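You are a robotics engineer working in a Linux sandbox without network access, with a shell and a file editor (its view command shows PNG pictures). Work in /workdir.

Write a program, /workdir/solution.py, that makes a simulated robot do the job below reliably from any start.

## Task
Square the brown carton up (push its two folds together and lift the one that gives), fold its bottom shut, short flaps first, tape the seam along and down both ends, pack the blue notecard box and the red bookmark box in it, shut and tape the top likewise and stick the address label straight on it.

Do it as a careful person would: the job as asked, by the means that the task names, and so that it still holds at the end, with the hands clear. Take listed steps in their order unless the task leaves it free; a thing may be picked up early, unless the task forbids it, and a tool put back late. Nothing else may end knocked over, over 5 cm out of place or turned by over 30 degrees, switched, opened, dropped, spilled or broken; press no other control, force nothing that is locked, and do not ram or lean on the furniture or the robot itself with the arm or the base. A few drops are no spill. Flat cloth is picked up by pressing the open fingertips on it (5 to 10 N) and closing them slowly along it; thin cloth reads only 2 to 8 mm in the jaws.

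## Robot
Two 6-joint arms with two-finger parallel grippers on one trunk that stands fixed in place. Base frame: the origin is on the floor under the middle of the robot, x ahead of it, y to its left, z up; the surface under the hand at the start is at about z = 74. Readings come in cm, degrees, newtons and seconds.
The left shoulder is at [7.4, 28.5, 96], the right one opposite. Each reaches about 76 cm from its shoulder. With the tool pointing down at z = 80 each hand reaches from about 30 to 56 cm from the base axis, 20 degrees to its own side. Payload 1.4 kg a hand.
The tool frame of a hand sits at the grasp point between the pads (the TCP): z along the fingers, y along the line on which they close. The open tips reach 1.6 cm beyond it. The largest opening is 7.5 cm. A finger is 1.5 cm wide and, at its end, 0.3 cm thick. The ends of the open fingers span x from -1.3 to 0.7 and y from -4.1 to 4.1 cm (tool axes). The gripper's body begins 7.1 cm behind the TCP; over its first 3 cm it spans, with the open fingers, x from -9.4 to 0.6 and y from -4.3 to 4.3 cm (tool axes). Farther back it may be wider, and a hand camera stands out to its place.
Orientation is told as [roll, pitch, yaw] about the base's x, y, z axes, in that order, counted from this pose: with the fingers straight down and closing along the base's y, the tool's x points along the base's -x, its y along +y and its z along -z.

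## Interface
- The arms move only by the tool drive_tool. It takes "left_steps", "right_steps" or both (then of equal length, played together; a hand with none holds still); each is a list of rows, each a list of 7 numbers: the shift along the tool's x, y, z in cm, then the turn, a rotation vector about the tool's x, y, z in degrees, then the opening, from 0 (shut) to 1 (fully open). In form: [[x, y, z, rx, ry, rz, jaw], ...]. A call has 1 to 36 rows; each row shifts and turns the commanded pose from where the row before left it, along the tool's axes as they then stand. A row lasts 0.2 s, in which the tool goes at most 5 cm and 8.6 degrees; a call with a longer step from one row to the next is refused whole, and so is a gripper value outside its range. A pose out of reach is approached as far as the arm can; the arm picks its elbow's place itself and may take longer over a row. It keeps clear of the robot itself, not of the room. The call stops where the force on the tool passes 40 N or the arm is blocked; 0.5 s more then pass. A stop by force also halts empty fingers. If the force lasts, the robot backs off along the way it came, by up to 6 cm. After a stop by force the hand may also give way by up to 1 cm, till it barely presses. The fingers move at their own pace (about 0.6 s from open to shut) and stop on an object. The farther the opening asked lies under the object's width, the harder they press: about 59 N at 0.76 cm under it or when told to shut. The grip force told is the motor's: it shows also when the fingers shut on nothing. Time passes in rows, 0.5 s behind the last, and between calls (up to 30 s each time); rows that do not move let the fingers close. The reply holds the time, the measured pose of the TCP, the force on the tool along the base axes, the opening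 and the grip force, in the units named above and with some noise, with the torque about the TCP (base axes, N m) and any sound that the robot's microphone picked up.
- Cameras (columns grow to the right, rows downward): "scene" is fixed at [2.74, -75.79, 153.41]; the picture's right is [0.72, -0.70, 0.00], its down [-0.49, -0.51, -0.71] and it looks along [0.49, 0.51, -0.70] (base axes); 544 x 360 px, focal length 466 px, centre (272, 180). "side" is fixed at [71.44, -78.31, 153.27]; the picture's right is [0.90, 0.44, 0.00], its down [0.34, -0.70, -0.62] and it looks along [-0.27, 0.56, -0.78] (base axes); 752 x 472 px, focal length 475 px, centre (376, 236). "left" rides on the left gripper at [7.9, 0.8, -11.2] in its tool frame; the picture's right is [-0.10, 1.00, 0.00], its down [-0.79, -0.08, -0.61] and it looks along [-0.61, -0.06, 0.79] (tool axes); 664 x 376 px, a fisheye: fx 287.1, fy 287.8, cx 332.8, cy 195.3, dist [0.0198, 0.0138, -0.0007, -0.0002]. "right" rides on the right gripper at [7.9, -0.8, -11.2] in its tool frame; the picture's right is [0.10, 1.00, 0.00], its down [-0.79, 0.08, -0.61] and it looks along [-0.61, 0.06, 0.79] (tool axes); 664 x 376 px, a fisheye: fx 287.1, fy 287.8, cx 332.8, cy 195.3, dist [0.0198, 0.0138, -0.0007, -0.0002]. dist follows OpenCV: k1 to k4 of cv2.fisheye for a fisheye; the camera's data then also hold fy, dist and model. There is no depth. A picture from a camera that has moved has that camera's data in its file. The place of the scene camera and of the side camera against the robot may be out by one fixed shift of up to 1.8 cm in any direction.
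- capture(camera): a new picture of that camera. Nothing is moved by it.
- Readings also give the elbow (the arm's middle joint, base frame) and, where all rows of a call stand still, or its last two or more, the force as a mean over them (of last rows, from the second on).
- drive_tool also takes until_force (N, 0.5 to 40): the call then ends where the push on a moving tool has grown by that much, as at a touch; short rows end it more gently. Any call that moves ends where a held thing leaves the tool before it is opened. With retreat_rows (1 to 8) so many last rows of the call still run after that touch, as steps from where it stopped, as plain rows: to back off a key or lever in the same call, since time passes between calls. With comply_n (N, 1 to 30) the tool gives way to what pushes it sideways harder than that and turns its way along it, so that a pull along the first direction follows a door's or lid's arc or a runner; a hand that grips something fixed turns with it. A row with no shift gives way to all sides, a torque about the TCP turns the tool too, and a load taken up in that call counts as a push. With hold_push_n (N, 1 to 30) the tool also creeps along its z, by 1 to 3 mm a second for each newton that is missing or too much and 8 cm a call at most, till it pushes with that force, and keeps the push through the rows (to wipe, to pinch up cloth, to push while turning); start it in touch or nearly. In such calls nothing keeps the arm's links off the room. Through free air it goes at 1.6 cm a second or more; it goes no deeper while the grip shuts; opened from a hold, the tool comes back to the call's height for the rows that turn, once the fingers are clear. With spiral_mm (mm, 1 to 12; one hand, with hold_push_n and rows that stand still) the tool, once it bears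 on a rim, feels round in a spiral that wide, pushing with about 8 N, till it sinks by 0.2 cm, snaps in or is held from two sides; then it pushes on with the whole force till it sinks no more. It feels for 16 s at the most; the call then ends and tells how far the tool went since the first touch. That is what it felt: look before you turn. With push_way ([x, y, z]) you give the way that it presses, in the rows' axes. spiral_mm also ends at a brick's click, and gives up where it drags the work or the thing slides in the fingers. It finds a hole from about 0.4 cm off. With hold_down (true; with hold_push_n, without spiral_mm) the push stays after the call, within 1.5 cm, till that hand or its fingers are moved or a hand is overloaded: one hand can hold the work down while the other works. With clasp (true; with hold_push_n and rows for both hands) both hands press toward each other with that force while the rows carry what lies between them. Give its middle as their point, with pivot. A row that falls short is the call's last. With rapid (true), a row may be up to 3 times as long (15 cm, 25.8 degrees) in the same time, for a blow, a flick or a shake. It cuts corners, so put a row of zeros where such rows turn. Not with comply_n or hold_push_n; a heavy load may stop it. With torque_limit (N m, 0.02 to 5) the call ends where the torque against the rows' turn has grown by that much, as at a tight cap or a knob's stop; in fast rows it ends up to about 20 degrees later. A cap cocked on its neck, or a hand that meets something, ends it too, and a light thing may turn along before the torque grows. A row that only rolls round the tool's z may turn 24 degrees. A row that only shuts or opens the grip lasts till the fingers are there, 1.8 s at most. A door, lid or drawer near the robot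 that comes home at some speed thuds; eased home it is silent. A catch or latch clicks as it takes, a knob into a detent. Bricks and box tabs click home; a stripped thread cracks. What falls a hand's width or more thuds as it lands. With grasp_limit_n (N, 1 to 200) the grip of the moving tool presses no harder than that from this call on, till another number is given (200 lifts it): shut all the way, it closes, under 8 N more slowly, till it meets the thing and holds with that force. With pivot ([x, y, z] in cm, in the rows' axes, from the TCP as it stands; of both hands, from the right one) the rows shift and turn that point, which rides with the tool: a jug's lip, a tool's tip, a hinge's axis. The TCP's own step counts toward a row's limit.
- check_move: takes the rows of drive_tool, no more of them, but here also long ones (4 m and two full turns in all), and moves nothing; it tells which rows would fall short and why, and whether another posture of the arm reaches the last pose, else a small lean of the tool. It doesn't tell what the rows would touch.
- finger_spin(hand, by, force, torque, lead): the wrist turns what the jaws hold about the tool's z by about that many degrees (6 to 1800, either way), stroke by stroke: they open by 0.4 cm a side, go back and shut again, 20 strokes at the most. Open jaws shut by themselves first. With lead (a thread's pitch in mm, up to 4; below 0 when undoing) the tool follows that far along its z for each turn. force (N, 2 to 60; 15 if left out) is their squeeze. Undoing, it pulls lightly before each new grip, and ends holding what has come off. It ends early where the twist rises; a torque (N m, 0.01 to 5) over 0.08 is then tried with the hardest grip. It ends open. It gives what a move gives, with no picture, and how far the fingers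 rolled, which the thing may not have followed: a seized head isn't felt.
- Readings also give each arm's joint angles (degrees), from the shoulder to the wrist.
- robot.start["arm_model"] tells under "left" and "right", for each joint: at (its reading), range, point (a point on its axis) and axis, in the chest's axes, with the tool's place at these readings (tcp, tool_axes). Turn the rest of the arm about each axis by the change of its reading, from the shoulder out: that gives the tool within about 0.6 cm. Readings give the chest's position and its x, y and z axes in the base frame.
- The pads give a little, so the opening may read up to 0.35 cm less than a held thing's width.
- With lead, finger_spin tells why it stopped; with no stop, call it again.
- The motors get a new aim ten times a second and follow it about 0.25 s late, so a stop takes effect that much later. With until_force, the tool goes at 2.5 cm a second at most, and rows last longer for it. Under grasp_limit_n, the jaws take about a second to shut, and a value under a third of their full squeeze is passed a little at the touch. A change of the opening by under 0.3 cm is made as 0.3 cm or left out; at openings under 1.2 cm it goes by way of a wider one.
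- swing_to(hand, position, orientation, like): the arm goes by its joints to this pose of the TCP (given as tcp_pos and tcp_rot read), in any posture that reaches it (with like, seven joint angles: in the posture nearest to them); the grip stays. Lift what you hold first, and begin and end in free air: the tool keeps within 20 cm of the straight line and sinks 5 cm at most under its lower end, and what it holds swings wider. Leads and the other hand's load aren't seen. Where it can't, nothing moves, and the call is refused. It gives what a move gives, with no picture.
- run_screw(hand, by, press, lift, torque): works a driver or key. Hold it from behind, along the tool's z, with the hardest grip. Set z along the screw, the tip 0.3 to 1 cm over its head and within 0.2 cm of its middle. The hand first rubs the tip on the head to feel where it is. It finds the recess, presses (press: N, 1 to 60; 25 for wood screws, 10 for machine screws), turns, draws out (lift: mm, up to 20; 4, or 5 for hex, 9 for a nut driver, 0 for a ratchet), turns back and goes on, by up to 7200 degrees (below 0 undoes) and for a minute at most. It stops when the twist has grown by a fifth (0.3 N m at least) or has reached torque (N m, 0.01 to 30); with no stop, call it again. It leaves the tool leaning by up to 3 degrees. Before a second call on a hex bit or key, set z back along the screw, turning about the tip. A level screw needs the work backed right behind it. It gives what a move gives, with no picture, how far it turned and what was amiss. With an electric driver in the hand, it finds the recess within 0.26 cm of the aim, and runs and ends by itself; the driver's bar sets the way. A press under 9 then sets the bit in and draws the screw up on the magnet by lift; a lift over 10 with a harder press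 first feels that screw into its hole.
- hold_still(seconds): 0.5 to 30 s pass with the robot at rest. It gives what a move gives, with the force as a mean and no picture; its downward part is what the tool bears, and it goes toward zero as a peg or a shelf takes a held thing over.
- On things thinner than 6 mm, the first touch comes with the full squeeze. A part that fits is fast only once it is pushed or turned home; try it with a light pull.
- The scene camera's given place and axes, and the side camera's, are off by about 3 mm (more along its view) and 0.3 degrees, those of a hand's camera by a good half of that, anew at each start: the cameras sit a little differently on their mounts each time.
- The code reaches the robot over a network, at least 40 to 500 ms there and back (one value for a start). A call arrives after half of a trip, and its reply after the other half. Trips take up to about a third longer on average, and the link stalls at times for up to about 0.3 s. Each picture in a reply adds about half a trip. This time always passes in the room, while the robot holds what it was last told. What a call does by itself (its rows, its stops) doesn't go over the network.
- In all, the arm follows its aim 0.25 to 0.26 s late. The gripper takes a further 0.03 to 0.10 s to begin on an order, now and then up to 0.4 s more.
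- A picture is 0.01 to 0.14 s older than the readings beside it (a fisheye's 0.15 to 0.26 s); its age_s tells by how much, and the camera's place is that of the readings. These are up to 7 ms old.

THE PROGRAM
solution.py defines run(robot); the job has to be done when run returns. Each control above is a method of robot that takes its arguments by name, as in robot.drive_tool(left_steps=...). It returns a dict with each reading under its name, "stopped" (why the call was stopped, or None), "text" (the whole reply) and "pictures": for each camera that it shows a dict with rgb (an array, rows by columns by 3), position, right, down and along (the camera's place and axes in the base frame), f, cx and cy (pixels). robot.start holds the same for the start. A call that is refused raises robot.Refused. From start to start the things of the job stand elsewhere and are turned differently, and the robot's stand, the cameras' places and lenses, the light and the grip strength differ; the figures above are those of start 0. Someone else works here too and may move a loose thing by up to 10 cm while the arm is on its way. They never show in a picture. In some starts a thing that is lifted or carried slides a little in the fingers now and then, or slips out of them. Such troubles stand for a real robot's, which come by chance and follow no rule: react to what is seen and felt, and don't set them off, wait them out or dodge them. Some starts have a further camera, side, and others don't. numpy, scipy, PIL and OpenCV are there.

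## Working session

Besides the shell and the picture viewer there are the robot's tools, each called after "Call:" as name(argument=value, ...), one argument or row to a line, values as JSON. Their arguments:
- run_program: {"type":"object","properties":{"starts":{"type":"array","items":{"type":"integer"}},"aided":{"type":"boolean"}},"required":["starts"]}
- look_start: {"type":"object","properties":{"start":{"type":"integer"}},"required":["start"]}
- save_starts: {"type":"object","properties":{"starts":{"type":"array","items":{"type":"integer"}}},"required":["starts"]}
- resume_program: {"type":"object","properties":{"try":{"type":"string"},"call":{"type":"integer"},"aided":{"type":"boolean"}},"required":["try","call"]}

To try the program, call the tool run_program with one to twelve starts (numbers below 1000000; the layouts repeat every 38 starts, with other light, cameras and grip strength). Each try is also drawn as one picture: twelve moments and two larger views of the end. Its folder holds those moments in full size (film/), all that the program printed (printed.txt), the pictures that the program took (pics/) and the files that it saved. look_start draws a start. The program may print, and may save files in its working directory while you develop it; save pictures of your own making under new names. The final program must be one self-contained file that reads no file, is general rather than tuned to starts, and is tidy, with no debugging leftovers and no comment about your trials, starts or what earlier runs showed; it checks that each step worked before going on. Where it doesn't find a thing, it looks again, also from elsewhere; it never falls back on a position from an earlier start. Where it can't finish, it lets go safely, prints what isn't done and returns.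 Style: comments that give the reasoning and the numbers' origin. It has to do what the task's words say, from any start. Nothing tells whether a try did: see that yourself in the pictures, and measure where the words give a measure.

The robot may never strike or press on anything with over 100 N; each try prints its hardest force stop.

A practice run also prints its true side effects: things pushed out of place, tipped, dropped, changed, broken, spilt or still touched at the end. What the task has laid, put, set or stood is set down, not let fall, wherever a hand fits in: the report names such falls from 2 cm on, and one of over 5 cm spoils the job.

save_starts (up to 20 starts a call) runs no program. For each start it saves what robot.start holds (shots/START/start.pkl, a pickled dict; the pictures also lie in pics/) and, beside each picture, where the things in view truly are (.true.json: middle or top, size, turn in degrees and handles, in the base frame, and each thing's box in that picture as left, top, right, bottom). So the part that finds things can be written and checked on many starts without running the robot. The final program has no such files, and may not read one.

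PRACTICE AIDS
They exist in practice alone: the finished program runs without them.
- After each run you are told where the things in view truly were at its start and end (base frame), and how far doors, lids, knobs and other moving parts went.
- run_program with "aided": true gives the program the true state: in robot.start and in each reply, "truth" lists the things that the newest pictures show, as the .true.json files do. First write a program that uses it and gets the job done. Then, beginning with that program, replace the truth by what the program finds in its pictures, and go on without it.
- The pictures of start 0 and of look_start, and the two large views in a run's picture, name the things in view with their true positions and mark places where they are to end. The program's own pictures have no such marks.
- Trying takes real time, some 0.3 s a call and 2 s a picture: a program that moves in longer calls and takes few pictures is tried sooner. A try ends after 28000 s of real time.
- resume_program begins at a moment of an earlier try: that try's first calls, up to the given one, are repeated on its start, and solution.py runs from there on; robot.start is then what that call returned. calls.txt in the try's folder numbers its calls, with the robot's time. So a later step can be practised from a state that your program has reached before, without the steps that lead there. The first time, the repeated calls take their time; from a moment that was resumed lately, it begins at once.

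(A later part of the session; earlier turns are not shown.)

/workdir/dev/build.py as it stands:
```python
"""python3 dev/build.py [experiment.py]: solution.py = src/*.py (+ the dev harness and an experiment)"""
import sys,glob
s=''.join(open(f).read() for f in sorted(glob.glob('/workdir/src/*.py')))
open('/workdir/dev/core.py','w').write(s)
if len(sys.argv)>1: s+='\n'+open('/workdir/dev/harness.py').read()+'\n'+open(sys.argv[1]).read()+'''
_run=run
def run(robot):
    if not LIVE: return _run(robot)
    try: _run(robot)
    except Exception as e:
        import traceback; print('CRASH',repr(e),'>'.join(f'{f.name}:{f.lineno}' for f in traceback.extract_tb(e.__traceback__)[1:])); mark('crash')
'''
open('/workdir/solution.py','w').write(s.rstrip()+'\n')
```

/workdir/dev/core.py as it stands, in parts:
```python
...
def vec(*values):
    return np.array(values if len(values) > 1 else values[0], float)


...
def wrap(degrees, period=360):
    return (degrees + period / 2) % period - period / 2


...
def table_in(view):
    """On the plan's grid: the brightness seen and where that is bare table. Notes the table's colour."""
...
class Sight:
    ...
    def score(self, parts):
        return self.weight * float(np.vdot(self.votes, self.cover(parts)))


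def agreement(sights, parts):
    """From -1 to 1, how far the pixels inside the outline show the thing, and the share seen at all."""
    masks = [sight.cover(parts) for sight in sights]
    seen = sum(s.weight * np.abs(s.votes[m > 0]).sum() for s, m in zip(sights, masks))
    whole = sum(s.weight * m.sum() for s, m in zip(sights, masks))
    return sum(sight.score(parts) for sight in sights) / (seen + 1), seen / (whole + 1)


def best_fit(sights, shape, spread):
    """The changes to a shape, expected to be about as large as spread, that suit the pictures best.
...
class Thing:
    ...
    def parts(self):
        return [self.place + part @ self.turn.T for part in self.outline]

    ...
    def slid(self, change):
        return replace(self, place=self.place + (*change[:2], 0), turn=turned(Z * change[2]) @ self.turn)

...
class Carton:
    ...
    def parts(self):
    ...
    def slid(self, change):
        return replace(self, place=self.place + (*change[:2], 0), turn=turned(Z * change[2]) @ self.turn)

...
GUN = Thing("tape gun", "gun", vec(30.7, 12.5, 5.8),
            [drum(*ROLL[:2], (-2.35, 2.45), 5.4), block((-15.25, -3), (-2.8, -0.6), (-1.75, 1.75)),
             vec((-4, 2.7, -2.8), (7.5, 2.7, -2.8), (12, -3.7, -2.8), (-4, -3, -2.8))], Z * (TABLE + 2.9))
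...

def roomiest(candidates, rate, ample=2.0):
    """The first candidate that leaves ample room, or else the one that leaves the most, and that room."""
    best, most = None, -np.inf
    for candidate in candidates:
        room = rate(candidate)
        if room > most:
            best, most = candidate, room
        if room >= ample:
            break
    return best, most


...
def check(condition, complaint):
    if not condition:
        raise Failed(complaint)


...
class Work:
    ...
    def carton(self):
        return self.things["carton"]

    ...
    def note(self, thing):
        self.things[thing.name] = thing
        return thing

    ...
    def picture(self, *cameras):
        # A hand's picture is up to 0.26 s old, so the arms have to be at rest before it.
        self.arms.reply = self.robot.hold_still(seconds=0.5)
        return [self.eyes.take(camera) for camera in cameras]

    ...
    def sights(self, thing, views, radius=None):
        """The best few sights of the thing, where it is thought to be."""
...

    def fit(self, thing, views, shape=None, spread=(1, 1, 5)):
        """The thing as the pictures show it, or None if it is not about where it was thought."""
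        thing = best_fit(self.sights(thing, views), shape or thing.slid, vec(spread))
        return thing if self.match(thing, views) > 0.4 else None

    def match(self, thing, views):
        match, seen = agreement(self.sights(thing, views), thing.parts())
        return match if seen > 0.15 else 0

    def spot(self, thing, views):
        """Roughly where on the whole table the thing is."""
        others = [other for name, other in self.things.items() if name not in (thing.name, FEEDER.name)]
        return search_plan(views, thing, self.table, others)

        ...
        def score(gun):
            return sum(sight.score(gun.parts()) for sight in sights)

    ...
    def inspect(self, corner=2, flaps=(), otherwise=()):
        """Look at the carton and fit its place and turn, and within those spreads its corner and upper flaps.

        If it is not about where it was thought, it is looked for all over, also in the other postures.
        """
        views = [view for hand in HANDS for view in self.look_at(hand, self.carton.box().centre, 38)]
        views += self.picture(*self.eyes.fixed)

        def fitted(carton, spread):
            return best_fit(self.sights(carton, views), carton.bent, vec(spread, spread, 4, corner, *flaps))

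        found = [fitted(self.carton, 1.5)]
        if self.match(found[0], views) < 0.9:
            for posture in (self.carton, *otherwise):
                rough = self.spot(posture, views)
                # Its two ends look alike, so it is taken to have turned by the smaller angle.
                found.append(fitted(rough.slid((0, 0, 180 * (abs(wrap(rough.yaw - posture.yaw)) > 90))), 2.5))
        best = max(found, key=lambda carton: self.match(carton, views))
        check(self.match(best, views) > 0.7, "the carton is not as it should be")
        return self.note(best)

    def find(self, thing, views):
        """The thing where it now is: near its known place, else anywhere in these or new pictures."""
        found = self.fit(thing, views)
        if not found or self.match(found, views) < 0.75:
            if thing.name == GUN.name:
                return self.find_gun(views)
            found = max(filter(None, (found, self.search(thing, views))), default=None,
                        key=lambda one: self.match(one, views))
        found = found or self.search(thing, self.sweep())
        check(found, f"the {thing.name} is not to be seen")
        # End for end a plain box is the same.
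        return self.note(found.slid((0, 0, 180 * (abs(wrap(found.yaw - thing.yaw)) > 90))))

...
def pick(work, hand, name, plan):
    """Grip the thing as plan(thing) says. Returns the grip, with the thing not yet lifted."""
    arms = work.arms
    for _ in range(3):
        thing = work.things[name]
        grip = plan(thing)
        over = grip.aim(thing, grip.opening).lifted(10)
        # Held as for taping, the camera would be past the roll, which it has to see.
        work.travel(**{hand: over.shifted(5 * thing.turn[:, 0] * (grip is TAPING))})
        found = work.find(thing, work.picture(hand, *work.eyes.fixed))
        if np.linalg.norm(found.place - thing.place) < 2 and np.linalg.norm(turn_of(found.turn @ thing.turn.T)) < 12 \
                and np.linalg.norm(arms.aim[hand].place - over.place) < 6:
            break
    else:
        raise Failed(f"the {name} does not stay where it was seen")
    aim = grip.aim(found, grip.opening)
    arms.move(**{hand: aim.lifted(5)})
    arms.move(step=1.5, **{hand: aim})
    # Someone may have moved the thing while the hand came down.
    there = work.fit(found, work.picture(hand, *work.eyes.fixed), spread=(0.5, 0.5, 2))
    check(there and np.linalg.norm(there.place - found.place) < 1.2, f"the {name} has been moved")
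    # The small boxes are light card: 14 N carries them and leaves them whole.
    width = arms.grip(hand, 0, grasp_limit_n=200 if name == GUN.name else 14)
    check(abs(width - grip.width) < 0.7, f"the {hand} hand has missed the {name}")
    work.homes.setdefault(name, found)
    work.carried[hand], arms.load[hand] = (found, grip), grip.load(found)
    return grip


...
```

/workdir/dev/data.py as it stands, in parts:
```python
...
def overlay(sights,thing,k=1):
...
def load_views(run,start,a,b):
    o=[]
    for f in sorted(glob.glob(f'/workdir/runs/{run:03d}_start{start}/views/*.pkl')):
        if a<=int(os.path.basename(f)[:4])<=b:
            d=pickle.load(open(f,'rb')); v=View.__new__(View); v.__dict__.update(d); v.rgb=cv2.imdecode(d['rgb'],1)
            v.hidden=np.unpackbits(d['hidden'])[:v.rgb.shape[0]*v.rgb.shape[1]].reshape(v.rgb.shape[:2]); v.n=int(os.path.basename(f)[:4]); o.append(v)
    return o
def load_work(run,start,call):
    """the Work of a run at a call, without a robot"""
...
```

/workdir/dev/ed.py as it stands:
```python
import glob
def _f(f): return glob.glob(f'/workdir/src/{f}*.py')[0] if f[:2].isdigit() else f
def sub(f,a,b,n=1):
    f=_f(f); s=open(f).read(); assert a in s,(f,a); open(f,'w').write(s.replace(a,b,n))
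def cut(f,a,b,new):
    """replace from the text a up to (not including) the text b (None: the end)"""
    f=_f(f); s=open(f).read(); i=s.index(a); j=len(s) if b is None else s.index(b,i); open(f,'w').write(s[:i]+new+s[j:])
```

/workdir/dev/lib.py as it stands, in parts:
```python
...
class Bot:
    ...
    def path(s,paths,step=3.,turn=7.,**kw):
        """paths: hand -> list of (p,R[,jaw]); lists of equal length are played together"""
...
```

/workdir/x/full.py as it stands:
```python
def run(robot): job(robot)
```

```bash
cd /workdir && cat dev/harness.py; cat src/30_shapes.py
```

```text
# ================= dev harness (never part of the final program) =================
import sys,os,glob,pickle,dataclasses,time
sys.path.insert(0,'/workdir/dev')
import lib
np.set_printoptions(precision=2,suppress=True,linewidth=170)
LIVE=os.getcwd().startswith('/workdir/runs')
def freeze(o):
    if dataclasses.is_dataclass(o) or isinstance(o,View): return ('__dc__',type(o).__name__,freeze(vars(o)))
    if isinstance(o,dict): return {k:freeze(v) for k,v in o.items()}
    if isinstance(o,(list,tuple)): return type(o)(freeze(v) for v in o)
    return o
def thaw(o):
    if isinstance(o,tuple) and len(o)==3 and isinstance(o[0],str) and o[0]=='__dc__':
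        c=globals()[o[1]]; x=c.__new__(c); x.__dict__.update(thaw(o[2])); return x
    if isinstance(o,dict): return {k:thaw(v) for k,v in o.items()}
    if isinstance(o,(list,tuple)): return type(o)(thaw(v) for v in o)
    return o
def state(w):
    cut=lambda o,*k:{n:v for n,v in vars(o).items() if n not in k}
    return freeze((cut(w,'robot','arms','eyes'),cut(w.arms,'robot','reply','random'),cut(w.eyes,'robot','arms')))
class Spy:
    def __init__(s,robot):
        s.robot=robot; s.start=robot.start; s.Refused=robot.Refused; s.T={}; s.work=None; s.r=robot.start; s.n=0; s.off=np.zeros(3); s.note(robot.start)
    def note(s,r):
        for t in r.get('truth',[]) or []: s.T[t['name']]=t
        if 't' in r: s.r=r
        if LIVE and s.work:
            with open('states.pkl','ab') as f: pickle.dump((s.n,{k:v for k,v in s.r.items() if k not in('pictures','text','truth')},s.T,s.off,state(s.work)),f)
        if r.get('stopped'): print(f'   #{s.n} STOP',r['stopped'])
        if LIVE and r.get('heard'): print(f'   #{s.n} HEARD',r['heard'])
        for k in r:
            if 'reach' in k or 'short' in k: print(f'   #{s.n} SHORT',k,r[k])
        return r
    def __getattr__(s,n):
        def call(**kw): r=getattr(s.robot,n)(**kw); s.n+=1; return s.note(r)
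        return call
def states(run,start='*'):
    o={}
    with open(glob.glob(f'/workdir/runs/{run:03d}_start{start}')[0]+'/states.pkl','rb') as f:
        while True:
            try: x=pickle.load(f); o[x[0]]=x
            except EOFError: return o
def begin(robot,run=None,call=None,start='*'):
    global S,ARMS,W
    if LIVE: sys.stdout=open('log.txt','w',buffering=1)
    S=Spy(robot)
    if run is None: W=Work(S)
    else:
        S.n,r,T,S.off,stt=states(run,start)[call]; S.T={**T,**S.T}
        if not LIVE: robot.resume(r,thaw(stt)[1]['command']); S.start=S.r=robot.start
        W=Work.__new__(Work); W.robot=S; W.arms=Arms(S); W.eyes=Eyes.__new__(Eyes); W.eyes.robot,W.eyes.arms=S,W.arms
        for o,d in zip((W,W.arms,W.eyes),thaw(stt)): o.__dict__.update(d)
    S.work=W; ARMS=W.arms
    take=W.eyes.take
    def keep(c):
        v=take(c)
        if LIVE and W.table is not None:
            os.makedirs('views',exist_ok=True); d={k:x for k,x in vars(v).items() if k!='rgb'}; d['hidden']=np.packbits(v.hidden); d['rgb']=cv2.imencode('.png',v.rgb)[1]
            pickle.dump(d,open(f'views/{S.n:04d}_{c}.pkl','wb'))
        return v
    Eyes.take_=getattr(Eyes,'take_',Eyes.take); take=lambda c:Eyes.take_(W.eyes,c); Eyes.take=lambda s,c:keep(c)
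    return W
def mark(tag):
    S.note({}); print(f"== {tag}: call {S.n} t={S.r['t']:.0f} cpu={time.process_time():.0f}")
def cap(*cs):
    if not LIVE: return
    return [W.eyes.take(c) for c in cs if c in HANDS or c in W.eyes.fixed]
def f1(v): return '['+' '.join(f'{x:.1f}' for x in v)+']'
NAMES={'tape gun':'red tape gun','label':'address label'}
def offset():
    S.off=np.mean([W.things[n].place-S.T[NAMES.get(n,n)]['centre'] for n in(GUN.name,GOODS[0].name,GOODS[1].name) if NAMES.get(n,n) in S.T] or [np.zeros(3)],axis=0)*(1,1,0); print('offset',f1(S.off))
def tr(n):
    t=S.T.get(NAMES.get(n,n)); k=W.things[n]
    if t: print('  ',n,'believed',f1(k.place),f'{k.yaw:.0f}','true',f1(vec(t['centre'])+S.off),t.get('yaw'),'tilt',t.get('tilt'))
def tframe():
    """truth: centre, long axis d (right->left wall), n (front->back), u (bottom->top)"""
    g=lambda n:vec(S.T['brown carton '+n]['centre'])+S.off
    L,R=g('left wall'),g('right wall'); c=(L+R)/2
    return c,unit(L-R),unit(g('back wall')-c),-unit(S.T['brown carton back wall']['axis'])
def ang(n): return S.T['brown carton '+n]['now']
def st(tag='',hands=HANDS,carton=True):
    o=f'#{S.n} {tag}'
    if carton and 'brown carton right wall' in S.T and 'brown carton left wall' in S.T and 'brown carton back wall' in S.T:
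        c,d,n,u=tframe(); g=lambda n:f"{S.T.get('brown carton '+n,{}).get('now',np.nan):.0f}"
        o+=f" c{f1(c)} hd{heading(d):.0f} dz{d[2]:.2f} th{np.degrees(np.arctan2(-u[2],u@np.cross(d,Z))):.0f} sh{g('left wall')} B:"+','.join(g(w+' bottom flap') for w in('left','right','front','back'))+' T:'+','.join(g(w+' top flap') for w in('left','right','front','back'))
    for h in([hands] if isinstance(hands,str) else hands):
        m=ARMS.measured(h)
        o+=f" {h[0].upper()} e{f1(m.tip-ARMS.aim[h].tip)} F{f1(push(h))} w{S.r[h+'_grip_width']:.1f}"
    print(o)
def bel():
    k=W.carton; print('   believed',f1(k.place),f'hd{k.yaw:.0f} corner{k.corner:.0f}',k.upper.round(),k.lower.round())
def push(h):
    """force that the tool exerts at its tip, from how far the joints trail the command"""
    m,c=ARMS.reading(h),ARMS.command[h]; q=joints_for(BELIEVED[h],m.place,m.turn); P=Posture(BELIEVED[h],q)
    tau=(joints_for(BELIEVED[h],c.place,c.turn)-q)*STIFFNESS
    J=vec([P.torques(e,m.place+m.turn@ARMS.aim[h].contact) for e in np.eye(3)]).T; w=1/vec(100,100,100,30,30,30)
    return np.linalg.lstsq(J*w[:,None],tau*w,rcond=None)[0]
def trace(hands=HANDS):
    """log the state after every call of Arms.move"""
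    Arms.move_=getattr(Arms,'move_',Arms.move)
    def move(s,*a,**k):
        r=Arms.move_(s,*a,**k)
        if hands and sys._getframe(1).f_code.co_name!='travel': st(sys._getframe(1).f_code.co_name[:8],[h for h in hands if h in k])
        return r
    Arms.move=move
def tapes(): print('  ',[{k:v for k,v in t.items() if k!='box'} for n,t in S.T.items() if 'tape' in n and n!='red tape gun'])
def why(w,*T,loads=None,without=(),**ways):
    """what limits Work.ease"""
    a=w.arms; o=[]; B=[]; touched=[t.name for t in T]+list(without)
    names=['trunk','mast','wallx','wally']+[n for n in w.things if n not in touched]; boxes=list(TRUNK)+w.boxes('table',*touched)
    near=[('table',w.table)]+[(t.name,t.box()) for t in T]
    for h,way in ways.items():
        way=way if isinstance(way,list) else [way]; q=vec([a.joints(h,x) for x in way]); s=np.minimum(q-LOWEST,HIGHEST-q); i,j=np.unravel_index(s.argmin(),s.shape); o.append((s.min()/4,f'{h[0]}J{j+1}={q[i,j]:.0f}@{i}'))
        c,r=a.balls(h,q,max(x.jaw or 0 for x in way),(loads or {}).get(h)); B.append((c,r))
        for n,b in zip(names,boxes):
            g=b.distance(c)-r
            if n in('trunk','mast'): g[:,:2]=99
            i,j=np.unravel_index(g.argmin(),g.shape); o.append((g.min(),f'{h[0]}b{j}-{n[:7]}@{i}'))
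        for n,b in near:
            g=b.distance(c[:,:ABOVE_FINGERS])-r[:ABOVE_FINGERS]+2; i,j=np.unravel_index(g.argmin(),g.shape); o.append((g.min(),f'{h[0]}b{j}~{n[:7]}@{i}'))
    if len(B)==2: g=gap_between(*B); o.append((g.min(),f'twin@{g.argmin()}'))
    return ' '.join(f'{t}:{v:.1f}' for v,t in sorted(o)[:2])
def gun():
    """true roller against the true carton: along, across, up, lean"""
    t=S.T.get('red tape gun')
    if not LIVE or not t or 'brown carton right wall' not in S.T: return
    k=TAPING.held(GUN,ARMS.measured('right')); c,d,n,u=tframe(); d=d*np.sign(d@level(W.carton.yaw)); F=np.c_[d,np.cross(Z,d),Z]; r=k.place+k.turn@ROLLER
    print('      roller',f1((r-c-4.97*Z)@F),f'lean{np.degrees(np.arctan2(-k.turn[:,0]@d,-k.turn[2,0])):.0f}','gun true-believed',f1((vec(t['centre'])+S.off-k.place)@F))
def s2(tag=''):
    if not LIVE: return
    c,d,n,u=tframe(); print(f'#{S.n}',tag,f'c{f1(c)} hd{heading(d):.0f} dz{d[2]*21:.1f} th{np.degrees(np.arctan2(-u[2],u@np.cross(d,Z))):.0f}')
def job(robot,run=None,call=None,start='*',first=0,last=99):
    """the steps first..last with marks"""
    w=begin(robot,run,call,start); inspect=Work.inspect; match=Work.match; M=[]
    def spy(s,*a,**k):
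        M.clear(); r=inspect(s,*a,**k)
        if LIVE: print(f'   #{S.n} seen',f1(r.place),f'hd{r.yaw:.0f} c{r.corner:.0f}',r.upper.round().astype(int),f'm{M[-1]:.2f}'+('!'*(len(M)>3)),truth())
        return r
    def spy2(s,*a): M.append(match(s,*a)); return M[-1]
    Work.inspect=spy; Work.match=spy2
    carry0=carry
    def carry1(work,hand,name,way):
        q=vec([work.arms.joints(hand,a) for a in way[1:]]); e=min(slack(q).min()/4,work.arms.clearance(hand,q,work.boxes(name)).min())
        if e<=0.5: print(f'> #{S.n} carry {name[:4]} by travel {e:.1f}',why(work,without=[name],**{hand:way[1:]}))
        carry0(work,hand,name,way)
    globals()['carry']=carry1
    for k,(what,step,*a) in enumerate(STEPS):
        if not first<=k<=last: continue
        try: persist(w,step,*a,tries=4 if LIVE else 1)
        except Failed as e: print(f'Not done {k} {what}: {e} #{S.n}'); break
        if k==0 and LIVE: offset()
        mark(f'{k} {step.__name__}')
    if last==99 and LIVE: free_hands(w)
def truth():
    try: c,d,n,u=tframe()
    except KeyError: return ''
    g=lambda n:f"{S.T.get('brown carton '+n,{}).get('now',np.nan):.0f}"
    return f"| {f1(c)} hd{heading(d):.0f} sh{g('left wall')} B:"+','.join(g(w+' bottom flap') for w in('left','right','front','back'))+' T:'+','.join(g(w+' top flap') for w in('left','right','front','back'))

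# ---------------------------------------------------------------- shapes in pictures

def above(value, edge, soft=0.04):
    return np.clip((value - edge) / (2 * soft) + 0.5, 0, 1)


def colour_classes(colours, view):
    """How well each pixel fits each material, from 0 to 1.

    The table is neutral grey, so its colour in the same picture takes out the lamp and the camera.
    The edges lie midway between the materials' log colour ratios.
    """
    tint, light = tint_and_light(colours)
    tint, light = tint - view.table_tint, light - view.table_light
    redder, yellower = tint[..., 0] - tint[..., 1], tint[..., 1] - tint[..., 2]
    red = above(redder, 0.25, 0.08) * above(0.55 * redder, yellower)
    card = above(yellower, 0.15) * above(yellower, 0.9 * redder)
    roll = above(yellower, 0.45, 0.1)
    blue = above(-redder - yellower, 0.2, 0.06)
    white = above(light, 0.45, 0.1) * above(0.14, np.abs(yellower)) * above(0.3, np.abs(redder))
    # Glare turns any material white, and the small boxes have white in their print.
    return {"card": np.maximum(card, 0.5 * white), "gun": np.max([red, roll, 0.65 * white], axis=0), "white": white,
            "blue": np.maximum(blue, 0.75 * white), "red": np.maximum(red, 0.75 * white), "pure red": red}


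def silhouette(size, pixels, parts):
    """A mask of the convex parts, whose corners fall on those pixels."""
    mask, pixels, first = np.zeros(size, np.uint8), (16 * pixels).astype(np.int32), 0
    for part in parts:
        corners, first = pixels[first:first + len(part)], first + len(part)
        if len(part) > 4:
            cv2.fillConvexPoly(mask, cv2.convexHull(corners), 1, cv2.LINE_8, 4)
        elif cv2.contourArea(corners, oriented=True) < 0:
            # Four corners stand for a plate of bare metal, which from its outer side hides the rest.
            cv2.fillConvexPoly(mask, corners, 0, cv2.LINE_8, 4)
    return mask


class Sight:
    """What one picture says about a thing: a cut-out around it, each pixel for it or against it."""

    def __init__(self, view, centre, radius, material, table, others=()):
        ray = centre - view.place
        far = np.linalg.norm(ray)
        slope = min(1.4, radius / np.sqrt(max(far ** 2 - radius ** 2, 1)))
        self.place, self.turn = view.place, axes(ray, view.turn[:, 0] + 1e-3)
        self.focal = min(1.3 * view.focal[0], 130 / slope)
        self.half = int(self.focal * slope)
        steps = np.arange(-self.half, self.half + 1) / self.focal
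        self.rays = np.stack(np.broadcast_arrays(steps, steps[:, None], 1), axis=-1) @ self.turn.T
        self.colours, free = view.sample(self.place + self.rays)
        for other in others:
            free &= self.cover(other.parts()) == 0
        classes = colour_classes(self.colours, view)
        votes = 2 * classes[material] - 1
        # Beyond the table the room may have any dull colour, so there only pure red proves a match.
        behind = self.place + self.rays * (TABLE - self.place[2]) / np.minimum(self.rays[..., 2:], -1e-3)
        votes = np.where((table.distance(behind) < 0.1) | (classes["pure red"] > 0.9), votes, np.minimum(votes, 0))
        self.votes = (votes * free).astype(np.float32)
        # A pixel's area at the thing, with the sharper picture counting for more.
        self.weight = far / self.focal

    def cover(self, parts):
        p = (np.concatenate(parts) - self.place) @ self.turn
        return silhouette(self.rays.shape[:2], self.half + self.focal * p[:, :2] / np.maximum(p[:, 2:], 1), parts)

    def score(self, parts):
        return self.weight * float(np.vdot(self.votes, self.cover(parts)))


def agreement(sights, parts):
    """From -1 to 1, how far the pixels inside the outline show the thing, and the share seen at all."""
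    masks = [sight.cover(parts) for sight in sights]
    seen = sum(s.weight * np.abs(s.votes[m > 0]).sum() for s, m in zip(sights, masks))
    whole = sum(s.weight * m.sum() for s, m in zip(sights, masks))
    return sum(sight.score(parts) for sight in sights) / (seen + 1), seen / (whole + 1)


def best_fit(sights, shape, spread):
    """The changes to a shape, expected to be about as large as spread, that suit the pictures best.

    An evolution strategy: try a cloud of changes, then move and reshape the cloud towards the best.
    """
    random, size = np.random.default_rng(0), len(spread)
    middle, cloud = np.zeros(size), np.eye(size)
    for _ in range(14 + 2 * size):
        tries = random.multivariate_normal(middle, cloud, 16 + 4 * size)
        scores = []
        for one in tries:
            parts = shape(one * spread).parts()
            scores.append(sum(sight.score(parts) for sight in sights) - 0.5 * one @ one)
        best = tries[np.argsort(scores)[-4 - size:]] - middle
        middle, cloud = middle + best.mean(axis=0), 0.4 * cloud + 0.6 * best.T @ best / len(best)
    return shape(middle * spread)


def block(x, y, z):
    """The corners of a block between those limits."""
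    return vec([(a, b, c) for a in x for b in y for c in z])


def drum(x, y, z, radius):
    return vec([(x + radius * cos(a), y + radius * sin(a), c) for a in range(0, 360, 20) for c in z])


@dataclass
class Thing:
    """A rigid thing: its outline as convex parts, and the box around it, in its own frame."""
    name: str
    material: str
    size: np.ndarray
    outline: list
    place: np.ndarray = field(default_factory=lambda: np.zeros(3))
    turn: np.ndarray = field(default_factory=lambda: np.eye(3))

    def parts(self):
        return [self.place + part @ self.turn.T for part in self.outline]

    def box(self):
        return Box(self.place, self.turn, self.size / 2)

    def slid(self, change):
        return replace(self, place=self.place + (*change[:2], 0), turn=turned(Z * change[2]) @ self.turn)

    def tumbled(self, change):
        return replace(self, place=self.place + change[:3], turn=turned(change[3:]) @ self.turn)

    @property
    def yaw(self):
        return heading(self.turn[:, 0])


def brick(name, material, size, height=None):
    size = vec(size)
    return Thing(name, material, size, [block(*np.outer(size, (-0.5, 0.5)))],
                 Z * (TABLE + (height or size[2] / 2)))


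def plan_votes(views, material, height, table):
    """On a 1 cm grid at that height: how far the pictures agree that the material is there."""
    grid = PLAN[::PER_CM, ::PER_CM] * (1, 1, 0) + Z * height
    total, count = np.zeros(grid.shape[:2]), np.zeros(grid.shape[:2])
    for view in views:
        colours, free = view.sample(grid)
        rays = grid - view.place
        weight = free * np.maximum(-rays[..., 2] / np.linalg.norm(rays, axis=-1) - 0.3, 0)
        total += weight * (2 * colour_classes(colours, view)[material] - 1)
        count += weight
    votes = (total / (count + 0.05)).astype(np.float32)
    return grid, np.where(table.distance(PLAN[::PER_CM, ::PER_CM]) < 0.1, votes, np.minimum(votes, 0))


def search_plan(views, thing, table, others=()):
    """The place and turn, to about 1 cm and 5 degrees, at which the thing's plan fits best."""
    grid, votes = plan_votes(views, thing.material, thing.place[2], table)
    for parts in (other.parts() for other in others):
        votes[silhouette(votes.shape, np.concatenate(parts)[:, 1::-1] - grid[0, 0, 1::-1], parts) > 0] = -0.5
    half = int(np.linalg.norm((np.concatenate(thing.parts()) - thing.place)[:, :2], axis=1).max()) + 3
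    best = (-np.inf, None)
    for yaw in range(0, 360, 6):
        parts = thing.slid((0, 0, yaw)).parts()
        inside = silhouette((2 * half + 1,) * 2, (np.concatenate(parts) - thing.place)[:, 1::-1] + half, parts)
        # The rim around it must not be of the same colour, or any larger patch would do.
        rim = cv2.dilate(inside, np.ones((5, 5), np.uint8)) - inside
        fit = cv2.filter2D(votes, -1, inside / inside.sum() - 0.5 * rim / rim.sum(),
                           borderType=cv2.BORDER_CONSTANT)
        at = np.unravel_index(fit.argmax(), fit.shape)
        if fit[at] > best[0]:
            best = (fit[at], thing.slid((*(grid[at] - thing.place)[:2], yaw)))
    return best[1]


# ---------------------------------------------------------------- the things of the job

# Sizes are those of the things themselves. The carton: between the middles of its walls.
LENGTH, WIDTH, HEIGHT, CARD = 21.0, 14.4, 9.6, 0.35
# Per wall (two short, two long): its flaps' creases from mid-height, their length and width.
CREASE, FLAP, FLAP_WIDTH = vec(4.4, 4.4, 4.8, 4.8), vec(7.2, 7.2, 7.4, 7.4), vec(13.4, 13.4, 20.4, 20.4)


@dataclass
class Carton:
    """The axes run along the long walls, across them, and through the tube to its upper end.

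    Walls and flaps are counted: short at +x, short at -x, long at +y, long at -y.
    A flap is at 0 degrees in line with its wall and at 90 when shut.
    """
    place: np.ndarray
    turn: np.ndarray
    corner: float = 90.0
    upper: np.ndarray = field(default_factory=lambda: np.zeros(4))
    lower: np.ndarray = field(default_factory=lambda: np.zeros(4))
    name = "carton"
    material = "card"

    def walls(self):
        """Each wall's middle, the direction along it and its inward normal."""
        d, n, _ = self.turn.T
        short, out = n * sin(self.corner) - d * cos(self.corner), d * sin(self.corner) + n * cos(self.corner)
        middles = self.place + vec(d * LENGTH, -d * LENGTH, short * WIDTH, -short * WIDTH) / 2
        return middles, vec(short, short, d, d), vec(-out, out, -n, n)

    def parts(self):
        middles, along, inward = self.walls()
        u = self.turn[:, 2]
        plates = [(middles, along * vec(WIDTH, WIDTH, LENGTH, LENGTH)[:, None], CREASE[:, None] * 2 * u, inward)]
        for end, angles in ((u, self.upper[:, None]), (-u, self.lower[:, None])):
            reach = (end * cos(angles) + inward * sin(angles)) * FLAP[:, None]
            plates.append((middles + CREASE[:, None] * end + reach / 2, along * FLAP_WIDTH[:, None], reach,
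                           inward * cos(angles) - end * sin(angles)))
        signs = block((-0.5, 0.5), (-0.5, 0.5), (-CARD / 2, CARD / 2))
        return [part for centres, *edges in plates for part in centres[:, None] + signs @ np.stack(edges, axis=1)]

    def hinge(self, k):
        """The middle of an upper flap's crease, and the way in which it folds."""
        middles, _, inward = self.walls()
        return middles[k] + CREASE[k] * self.turn[:, 2], inward[k]

    def box(self):
        return self.bounds

    @cached_property
    def bounds(self):
        corners = (np.concatenate(self.parts()) - self.place) @ self.turn
        low, high = corners.min(axis=0), corners.max(axis=0)
        return Box(self.place + self.turn @ (low + high) / 2, self.turn, (high - low) / 2)

    def slid(self, change):
        return replace(self, place=self.place + (*change[:2], 0), turn=turned(Z * change[2]) @ self.turn)

    def bent(self, change):
        """Slid, with its corner angle changed, and the upper flaps if the change goes on."""
        corner = self.corner + change[3]
        rise = self.turn[2, 1] * WIDTH / 2 * (sin(corner) - sin(self.corner))
        return replace(self, place=self.place + rise * Z, corner=corner,
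                       upper=self.upper + (change[4:] if len(change) > 4 else 0)).slid(change)

    @property
    def yaw(self):
        return heading(self.turn[:, 0])


def lying_carton(place, yaw, corner):
    """The tube on one of its long walls."""
    d = level(yaw)
    return Carton(vec(*place[:2], TABLE + CARD / 2 + WIDTH / 2 * sin(corner)), np.c_[d, Z, cross(d, Z)], corner)


def standing_carton(place, yaw, on_flaps):
    """The tube on end: on its open flaps, or on its shut bottom."""
    if on_flaps:
        return Carton(vec(*place[:2], TABLE + CREASE[2] + FLAP[2]), turned(Z * yaw))
    return Carton(vec(*place[:2], TABLE + CREASE[2] + CARD / 2), turned(Z * yaw), lower=SHUT)


SHUT = np.full(4, 90.0)
# Two layers of card with a little air between them.
FLAT = 3.5
GOODS = (brick("blue notecard box", "blue", (5.4, 9.6, 3.2)), brick("red bookmark box", "red", (4.6, 12, 2.6)))
LABEL = brick("label", "white", (6.4, 9.6, 0.02), height=7.5)
FEEDER = brick("label feeder", None, (12, 11.8, 7.5))
# The leaflet leans back on a stand; its white lower margin is what is looked for.
LEAFLET_FOOT = brick("leaflet", "white", (1.5, 42, 1.5))
ROLL = vec(3.75, 0.85, 0)
GUN = Thing("tape gun", "gun", vec(30.7, 12.5, 5.8),
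            [drum(*ROLL[:2], (-2.35, 2.45), 5.4), block((-15.25, -3), (-2.8, -0.6), (-1.75, 1.75)),
             vec((-4, 2.7, -2.8), (7.5, 2.7, -2.8), (12, -3.7, -2.8), (-4, -3, -2.8))], Z * (TABLE + 2.9))
# What the roll looks like from above, however the gun lies: at least this patch.
ANY_ROLL = Thing(GUN.name, "gun", vec(9, 9, 2), [drum(0, 0, (-1, 1), 4.5)], Z * (TABLE + 4.3))
```

```bash
cd /workdir && ./lg 92:8 | tail -30; ./lg 92:0 | head -60
```

```text
 #165 seen [40.3 -18.4 86.2] hd129 c94 [80 86 -2 -8] m0.98 | [40.3 -18.2 86.1] hd129 sh87 B:82,78,-2,-8 T:0,0,0,2
 =5@165
 #195 seen [39.7 -18.0 86.2] hd129 c93 [87 87 47 45] m0.95 | [39.8 -17.8 86.1] hd128 sh88 B:88,88,46,46 T:0,0,1,1
 =6@195
 #245 STOP stopped in row 30 (right hand): the held thing left the tool; the commanded pose is now the measured one
Trying again: stopped in row 30 (right hand): the held thing left the tool; the commanded pose is now the measured one
 #262 seen [39.3 -17.1 86.2] hd129 c94 [90 90 90 90] m1.00 | [39.4 -17.1 86.1] hd129 sh88 T:0,0,0,1
 #283 STOP stopped in row 5 (right hand): the held thing left the tool; the commanded pose is now the measured one
Trying again: stopped in row 5 (right hand): the held thing left the tool; the commanded pose is now the measured one
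 #300 seen [39.2 -17.1 86.2] hd129 c93 [90 90 90 90] m1.00 | [39.4 -17.1 86.1] hd129 sh88 T:0,0,0,1
 #334 seen [39.3 -17.1 86.2] hd129 c94 [90 90 90 90] m1.00 | [39.4 -17.1 86.1] hd129 sh88 T:0,0,0,1
 =7@343
 #357 seen [41.7 -18.2 86.2] hd107 c93 [90 90 90 90] m0.99 | [41.9 -17.9 86.1] hd106 sh88 T:0,0,0,1
 #373 seen [44.5 -17.7 81.2] hd107 c93 [90 90 90 90] m0.93 | [44.5 -17.6 81.6] hd107 sh88 T:0,0,0,1
 =8@373
 #390 seen [34.3 -7.5 79.0] hd87 c88 [0 0 0 0] m0.99 | [34.3 -7.4 79.0] hd87 sh88 T:0,0,-8,1
 =9@390 =10@411
Trying again: the red bookmark box has been moved
 =11@454
 #475 seen [44.8 -17.1 79.0] hd130 c89 [102 79 -1 -10] m0.97 | [44.9 -17.1 79.0] hd129 sh88 T:79,80,-10,1
 =12@475
 #505 seen [44.8 -16.5 79.0] hd129 c89 [84 86 42 46] m0.94 | [44.9 -16.5 79.0] hd128 sh88 T:88,88,48,47
 =13@505
Trying again: the tape gun has been moved
 #534 seen [44.7 -16.4 79.0] hd128 c89 [90 90 90 90] m0.94 | [44.8 -16.4 79.0] hd128 sh88 T:88,88,53,53
Trying again: the tape gun has been moved
 #572 seen [44.8 -16.4 79.0] hd129 c89 [90 90 90 90] m0.94 | [44.9 -16.5 79.0] hd128 sh88 T:88,88,53,53
Trying again: the tape gun has been moved
 #610 seen [45.0 -16.8 79.0] hd129 c89 [90 90 90 90] m0.94 | [45.1 -16.8 79.0] hd128 sh88 T:88,88,53,53
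Not done 14 taping the top: the tape gun has been moved #633
--- 092_start0
offset [0.2 0 0]
 =0@56
Trying again: the tape gun does not stay where it was seen
 =1@263 =2@299
Trying again: there is no room to square the carton up
Trying again: there is no room to square the carton up
Trying again: there is no room to square the carton up
Not done 3 squaring the carton up: there is no room to square the carton up #561
```

```bash
cd /workdir && cat src/70_tape.py; ls runs/092_start8/views | sed -n '/^050/,/^052/p' | head -30
```

```text
# ---------------------------------------------------------------- taping

# In the gun's frame: the roller that presses the tape on.
ROLLER, ROLLER_RADIUS = vec(14.25, -5.15, 0), 1.1
# From the carton's middle to the roller's, when it runs on an end wall.
ON_WALL = (LENGTH + CARD) / 2 + ROLLER_RADIUS


def gun_on(carton, along, up, lean):
    """The gun with its roller so far along and above the seam's middle, its handle leaning ahead."""
    d = level(carton.yaw)
    nose, back = -Z * cos(lean) - d * sin(lean), Z * sin(lean) - d * cos(lean)
    turn = np.c_[nose, back, cross(nose, back)]
    return replace(GUN, place=top_of(carton) + along * d + up * Z - turn @ ROLLER, turn=turn)


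def rolling(carton, grip, steps):
    """Aims for steps of: along, up, lean, push along, push down."""
    return [grip.aim(gun_on(carton, along, up, lean), 0, ahead * level(carton.yaw) - down * Z, ROLLER)
            for along, up, lean, ahead, down in steps]


AT_THE_WALL = (-ON_WALL, -5, -35)
UP_THE_WALL = ((*AT_THE_WALL, 4, 0), (-ON_WALL, -2.2, -30, 4, 0))
ONTO_THE_TOP = ((-ON_WALL, -1.5, -25, 2, 0), (-ON_WALL, 1.3, -15, 0, -1), (-9.6, 1.3, -5, 0, 0), (-9.6, 1.1, 0, 0, 7),
                (-4, 1.1, 10, 1, 7))
ALONG_THE_TOP = ((2, 1.1, 25, 1, 8), (8, 1.1, 42, 1, 8), (9.4, 1.1, 46, 0, 7))
DOWN_THE_WALL = ((9.4, 1.1, 48, 0, 1), (12.2, 1.1, 48, 0.5, 0), (12.2, -2.4, 48, 0, 1), (ON_WALL, -2.4, 48, -5, 2),
                 (ON_WALL, -4, 48, -5, 2), (ON_WALL, -5.5, 48, -5, 2))
CUTTING = ((ON_WALL, -5.5, 40, -5, 0), (ON_WALL, -5.5, 32, -5, 0), (13.5, -5.5, 25, -3, 0), (16, -4, 25, 0, 0))
BEFORE_THE_WALL = (-16, -5, -35, 0, 0)
# Back over the carton, not past it: beside it the table may end.
GOING_BACK = ((15, 4, 25, 0, 0), (8, 4, 25, 0, 0), (0, 4, 15, 0, 0), (-9, 4, -5, 0, 0), (-15, 3, -20, 0, 0),
              (-16, -1, -30, 0, 0), BEFORE_THE_WALL)
TAPE_RUN = UP_THE_WALL + ONTO_THE_TOP + ALONG_THE_TOP + DOWN_THE_WALL + CUTTING + GOING_BACK


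def steadying(carton, hold, force=0.0):
    """The shut left fingers on the far flap, clear of the tape, against the gun's push on the last wall."""
    along, towards, tilt, roll = hold
    return tips_at(top_of(carton) + carton.turn @ vec(along, -5.3, 0.1), pointing(towards, tilt, roll), 0, -force * Z)


HOLDS = list(product((5, 2, -2), (-105, -90), (72, 60), (-80, -45, 0)))
HOLDING_FORCE = 13
ACROSS_SEAM = (180, 50)


def hold_for(work, carton):
    """The best way for the left hand to steady the carton while the gun passes, and the room left."""
    arms, load = work.arms, TAPING.load(GUN)
    way = rolling(carton, TAPING, ALONG_THE_TOP + DOWN_THE_WALL + CUTTING + GOING_BACK)
    gun_arm = arms.commanded_balls("right", way, load)

    def rate(hold):
        steady = steadying(carton, hold, HOLDING_FORCE)
        # The robot lets the right fingers come no nearer than 5.2 cm to the left elbow.
        return least((lambda: work.ease(replace(carton, upper=SHUT), without=[GUN.name], loads={"right": load},
                                        right=way, left=steady),
                      lambda: gap_between(arms.commanded_balls("left", [steady]), gun_arm).min() - 5.2))

    return roomiest(HOLDS, rate, 2.7)


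def roll_on(work, grip, steps, holding):
    """Take the gun through the steps while the left hand takes up its push. Returns what was heard."""
    arms, d = work.arms, level(work.carton.yaw)
    arms.heard = ""
    # One call a step: the arms then catch up with their aims, and the roller cuts no corners.
    for aim in rolling(work.carton, grip, steps):
        arms.move(step=1, turn=4, right=aim, left=replace(holding, force=holding.force - 0.5 * (aim.force @ d) * d))
    return arms.heard


def follow_wall(work, grip):
    """The push may have slid the carton along; the roller shows where its wall now is."""
    carton, gun = work.carton, grip.held(GUN, work.arms.measured("right"))
    d = level(carton.yaw)
    work.note(replace(carton, place=carton.place + ((gun.place + gun.turn @ ROLLER - carton.place) @ d + ON_WALL) * d))


def lay_tape(work, grip, pressing, hold):
    """Lay one strip from end wall to end wall. Tape that sticks and unwinds is heard to rip."""
    arms = work.arms
    for push in (5, 7):
        heard = roll_on(work, grip, [(*AT_THE_WALL, force, 0) for force in (1, push)], pressing)
        follow_wall(work, grip)
        if "rip" in heard:
            break
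    roll_on(work, grip, UP_THE_WALL, pressing)
    follow_wall(work, grip)
    roll_on(work, grip, ONTO_THE_TOP, pressing)
    # From here on the tape holds the flaps down, and the left hand makes way for the gun.
    arms.move(left=[replace(pressing, force=np.zeros(3)), pressing.backed(6)])
    beside, steady = steadying(work.carton, hold), steadying(work.carton, hold, HOLDING_FORCE)
    work.travel(GUN.name, left=beside.shifted(4 * Z))
    arms.move(step=1, left=[beside, steady])
    if "snap" not in roll_on(work, grip, ALONG_THE_TOP + DOWN_THE_WALL + CUTTING, steady):
        # A free length of 10 cm tears off at the blade.
        roll_on(work, grip, [(15, 7, 25, 0, 0)], steady)
    back = rolling(work.carton, grip, GOING_BACK)
    arms.move(right=back, left=[beside] + [beside.backed(3).shifted(2 * Z)] * (len(back) - 1))


def tape_seam(work):
    arms, hold = work.arms, hold_for(work, work.carton)[0]
    open_on, pressing = on_both_longs(work.carton, ACROSS_SEAM, 4, 35, 0), shutting(work.carton, ACROSS_SEAM, 4)
    work.travel(left=open_on.shifted(5 * Z))
    arms.move(step=1, left=[open_on, *pressing])
    work.note(replace(work.carton, upper=SHUT))
    grip = pick(work, "right", GUN.name, lambda gun: TAPING)
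    parked, (ready,) = work.things[GUN.name], rolling(work.carton, grip, [BEFORE_THE_WALL])
    arms.move(step=1, right=grip.aim(parked).shifted(LOW * Z))
    carry(work, "right", GUN.name, skimming(work, "right", GUN, grip, grip.aim(parked), ready))
    grip = seated(work, "right", GUN, grip)
    lay_tape(work, grip, pressing[-1], hold)
    carry(work, "right", GUN.name, skimming(work, "right", GUN, grip, grip.aim(parked), arms.aim["right"])[::-1])
    put(work, "right", parked, seated(work, "right", GUN, grip))


def bare_share(views, middle, way, steps):
    """The share of those steps along a face's middle line at which there is seen to be no tape.

    Against the card beside it, the tape is redder by 0.25 and yellower by 0.6 in log colour; where it
    glares it is pinker by 0.15 instead. Overexposed pixels tell nothing.
    """
    across = np.arange(-6, 6.1, 0.25)
    points = middle + steps[:, None, None] * way[0] + across[:, None] * cross(*way)
    votes = np.zeros(len(steps))
    for view in views:
        colours, free = view.sample(points)
        hues, sides = -np.diff(tint_and_light(colours)[0], axis=-1), free & (np.abs(across) > 4)
        sharpness = (unit(view.place - middle) @ way[1] - 0.25) * view.focal[0] / np.linalg.norm(view.place - middle)
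        if sharpness > 0 and sides.sum() > 10:
            redder, yellower = np.moveaxis(hues - np.median(hues[sides], axis=0), -1, 0)
            taped = (redder > 0.08) | (yellower > 0.25) | (redder - yellower > 0.09)
            vote = np.where(taped, 1, -1.0 * (colours.max(axis=-1) < 245))
            votes += sharpness * (vote * free)[:, np.abs(across) < 0.8].sum(axis=1)
    return (votes < 0).mean()


def gaps_in_tape(work):
    """The shares that lack tape: of the seam, and of the first 4 cm down each end wall."""
    carton, top, d = work.carton, top_of(work.carton), level(work.carton.yaw)
    ends = [(top + out * (LENGTH + CARD) / 2, out) for out in (d, -d)]
    views = [view for hand, (edge, out) in zip(HANDS, ends) for view in work.look_at(hand, edge, 20, (45, 60), out)]
    views += work.picture(*work.eyes.fixed)
    return [bare_share(views, top, (d, Z), np.arange(-10, 10, 0.25)),
            *(bare_share(views, edge, (-Z, out), np.arange(1.2, 4, 0.2)) for edge, out in ends)]
0502_right.pkl
0504_scene.pkl
0505_side.pkl
0511_right.pkl
0512_scene.pkl
0513_side.pkl
0517_right.pkl
0518_scene.pkl
0519_side.pkl
0528_left.pkl
```

```bash
cd /workdir && cat > /tmp/a.py <<'E'
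import sys; sys.path.insert(0,'/workdir/dev')
from data import *
w=load_work(92,8,519); V=load_views(92,8,517,519)
for v in V: table_in(v)
g=w.things[GUN.name]
print(g.place,g.yaw, w.T['red tape gun']['centre']+w.off)
S=w.sights(g,V)
f=best_fit(S,g.slid,vec(.5,.5,2)); print(f.place,f.yaw,agreement(w.sights(f,V),f.parts()),agreement(S,g.parts()))
o=overlay(S,f,1.3)
cv2.imwrite('v/a.png',np.vstack([np.hstack(o[0::2]),np.hstack(o[1::2])])[...,::-1])
E
python3 /tmp/a.py
```

```text
[ 39.84 -59.25  76.9 ] 32.062478578047504 [ 39.86 -58.86  76.9 ]
[ 40.16 -59.29  76.9 ] 29.960732331821138 (np.float64(0.662899000025454), np.float64(0.1431286528884024)) (np.float64(0.5896923799918545), np.float64(0.14948856113251813))
```

View /workdir/v/a.png

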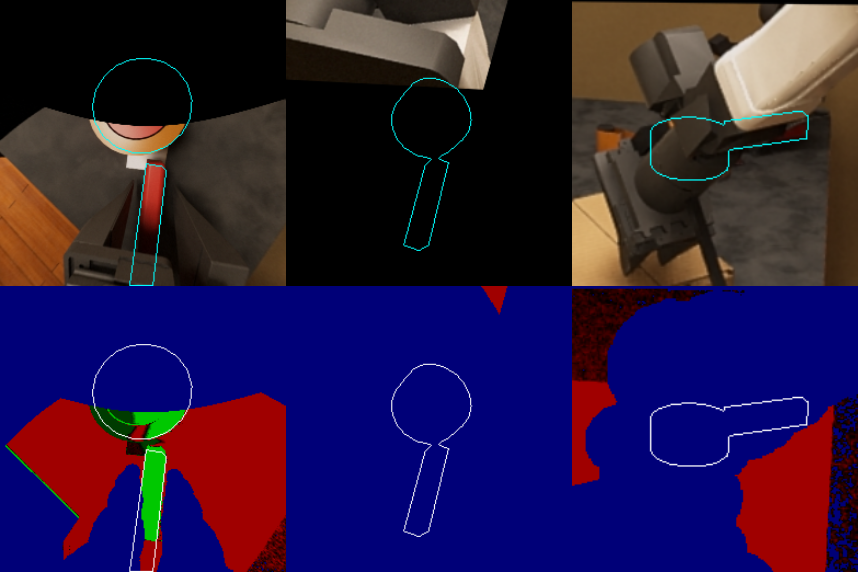

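```bash
cd /workdir && cat > /tmp/e.py <<'E'
from ed import *
sub('40','''    def fit(self, thing, views, shape=None, spread=(1, 1, 5)):
        """The thing as the pictures show it, or None if it is not about where it was thought."""
        thing = best_fit(self.sights(thing, views), shape or thing.slid, vec(spread))
        return thing if self.match(thing, views) > 0.4 else None

    def match(self, thing, views):
        match, seen = agreement(self.sights(thing, views), thing.parts())
        return match if seen > 0.15 else 0
''','''    def fit(self, thing, views, shape=None, spread=(1, 1, 5), share=0.15):
        """The thing as the pictures show it, or None if it is not about where it was thought."""
        thing = best_fit(self.sights(thing, views), shape or thing.slid, vec(spread))
        return thing if self.match(thing, views, share) > 0.4 else None

    def match(self, thing, views, share=0.15):
        """How well the pictures agree with the thing, provided that they show that share of it."""
        match, seen = agreement(self.sights(thing, views), thing.parts())
        return match if seen > share else 0
''')
sub('50','''    # Someone may have moved the thing while the hand came down.
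    there = work.fit(found, work.picture(hand, *work.eyes.fixed), spread=(0.5, 0.5, 2))''','''    # Someone may have moved the thing while the hand came down. The hand now hides most of it.
    there = work.fit(found, work.picture(hand, *work.eyes.fixed), spread=(0.5, 0.5, 2), share=0.03)''')
cut('40','        found = [fitted(self.carton, 1.5)]','        check(self.match(best, views) > 0.7','''        def explained(carton):
            return sum(sight.score(carton.parts()) for sight in self.sights(carton, views, 26))

        postures = (self.carton, *otherwise)
        best = max((fitted(posture, 1.5) for posture in postures), key=explained)
        if self.match(best, views) < 0.9:
            # Its two ends look alike, so it is taken to have turned by the smaller angle.
            spotted = (facing_as(self.spot(posture, views), posture) for posture in postures)
            best = max(best, *(fitted(rough, 2.5) for rough in spotted), key=explained)
''')
sub('40','''        return self.note(found.slid((0, 0, 180 * (abs(wrap(found.yaw - thing.yaw)) > 90))))''','''        return self.note(facing_as(found, thing))''')
sub('40','''def roomiest(''','''def facing_as(thing, other):
    """The thing, turned end for end if it then lies more like the other."""
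    return thing.slid((0, 0, 180 * (abs(wrap(thing.yaw - other.yaw)) > 90)))


def roomiest(''')
E
PYTHONPATH=dev python3 /tmp/e.py; python3 dev/build.py x/full.py; ls runs/092_start0/views | head -30
cat > /tmp/a.py <<'E'
import sys; sys.path.insert(0,'/workdir/dev')
from data import *
w=load_work(92,0,58); V=load_views(92,0,57,62)
for v in V: table_in(v)
g=w.things[GUN.name]
print([v.n for v in V],g.place,g.yaw, w.T['red tape gun']['centre']+w.off)
S=w.sights(g,V)
f=best_fit(S,g.slid,vec(1,1,5)); print(f.place,f.yaw,agreement(w.sights(f,V),f.parts()),agreement(S,g.parts()))
o=overlay(S,f,1.3)
cv2.imwrite('v/a.png',np.vstack([np.hstack(o[0::2]),np.hstack(o[1::2])])[...,::-1])
E
python3 /tmp/a.py
```

```text
0059_right.pkl
0060_scene.pkl
0061_side.pkl
0065_left.pkl
0068_left.pkl
0071_left.pkl
0074_left.pkl
0077_left.pkl
0081_left.pkl
0084_left.pkl
0087_left.pkl
0091_right.pkl
0094_right.pkl
0097_right.pkl
0100_right.pkl
0103_right.pkl
0107_right.pkl
0110_right.pkl
0113_right.pkl
0116_scene.pkl
0117_side.pkl
0120_right.pkl
0121_scene.pkl
0122_side.pkl
0126_left.pkl
0129_left.pkl
0132_left.pkl
0135_left.pkl
0138_left.pkl
0142_left.pkl
[59, 60, 61] [ 44.88 -62.59  76.9 ] 10.256370302247971 [ 44.71 -62.63  76.9 ]
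[ 45.11 -62.6   76.9 ] 10.374106617018274 (np.float64(0.7442898419103806), np.float64(0.37878260491562293)) (np.float64(0.7344299285728241), np.float64(0.3745158084948614))
```

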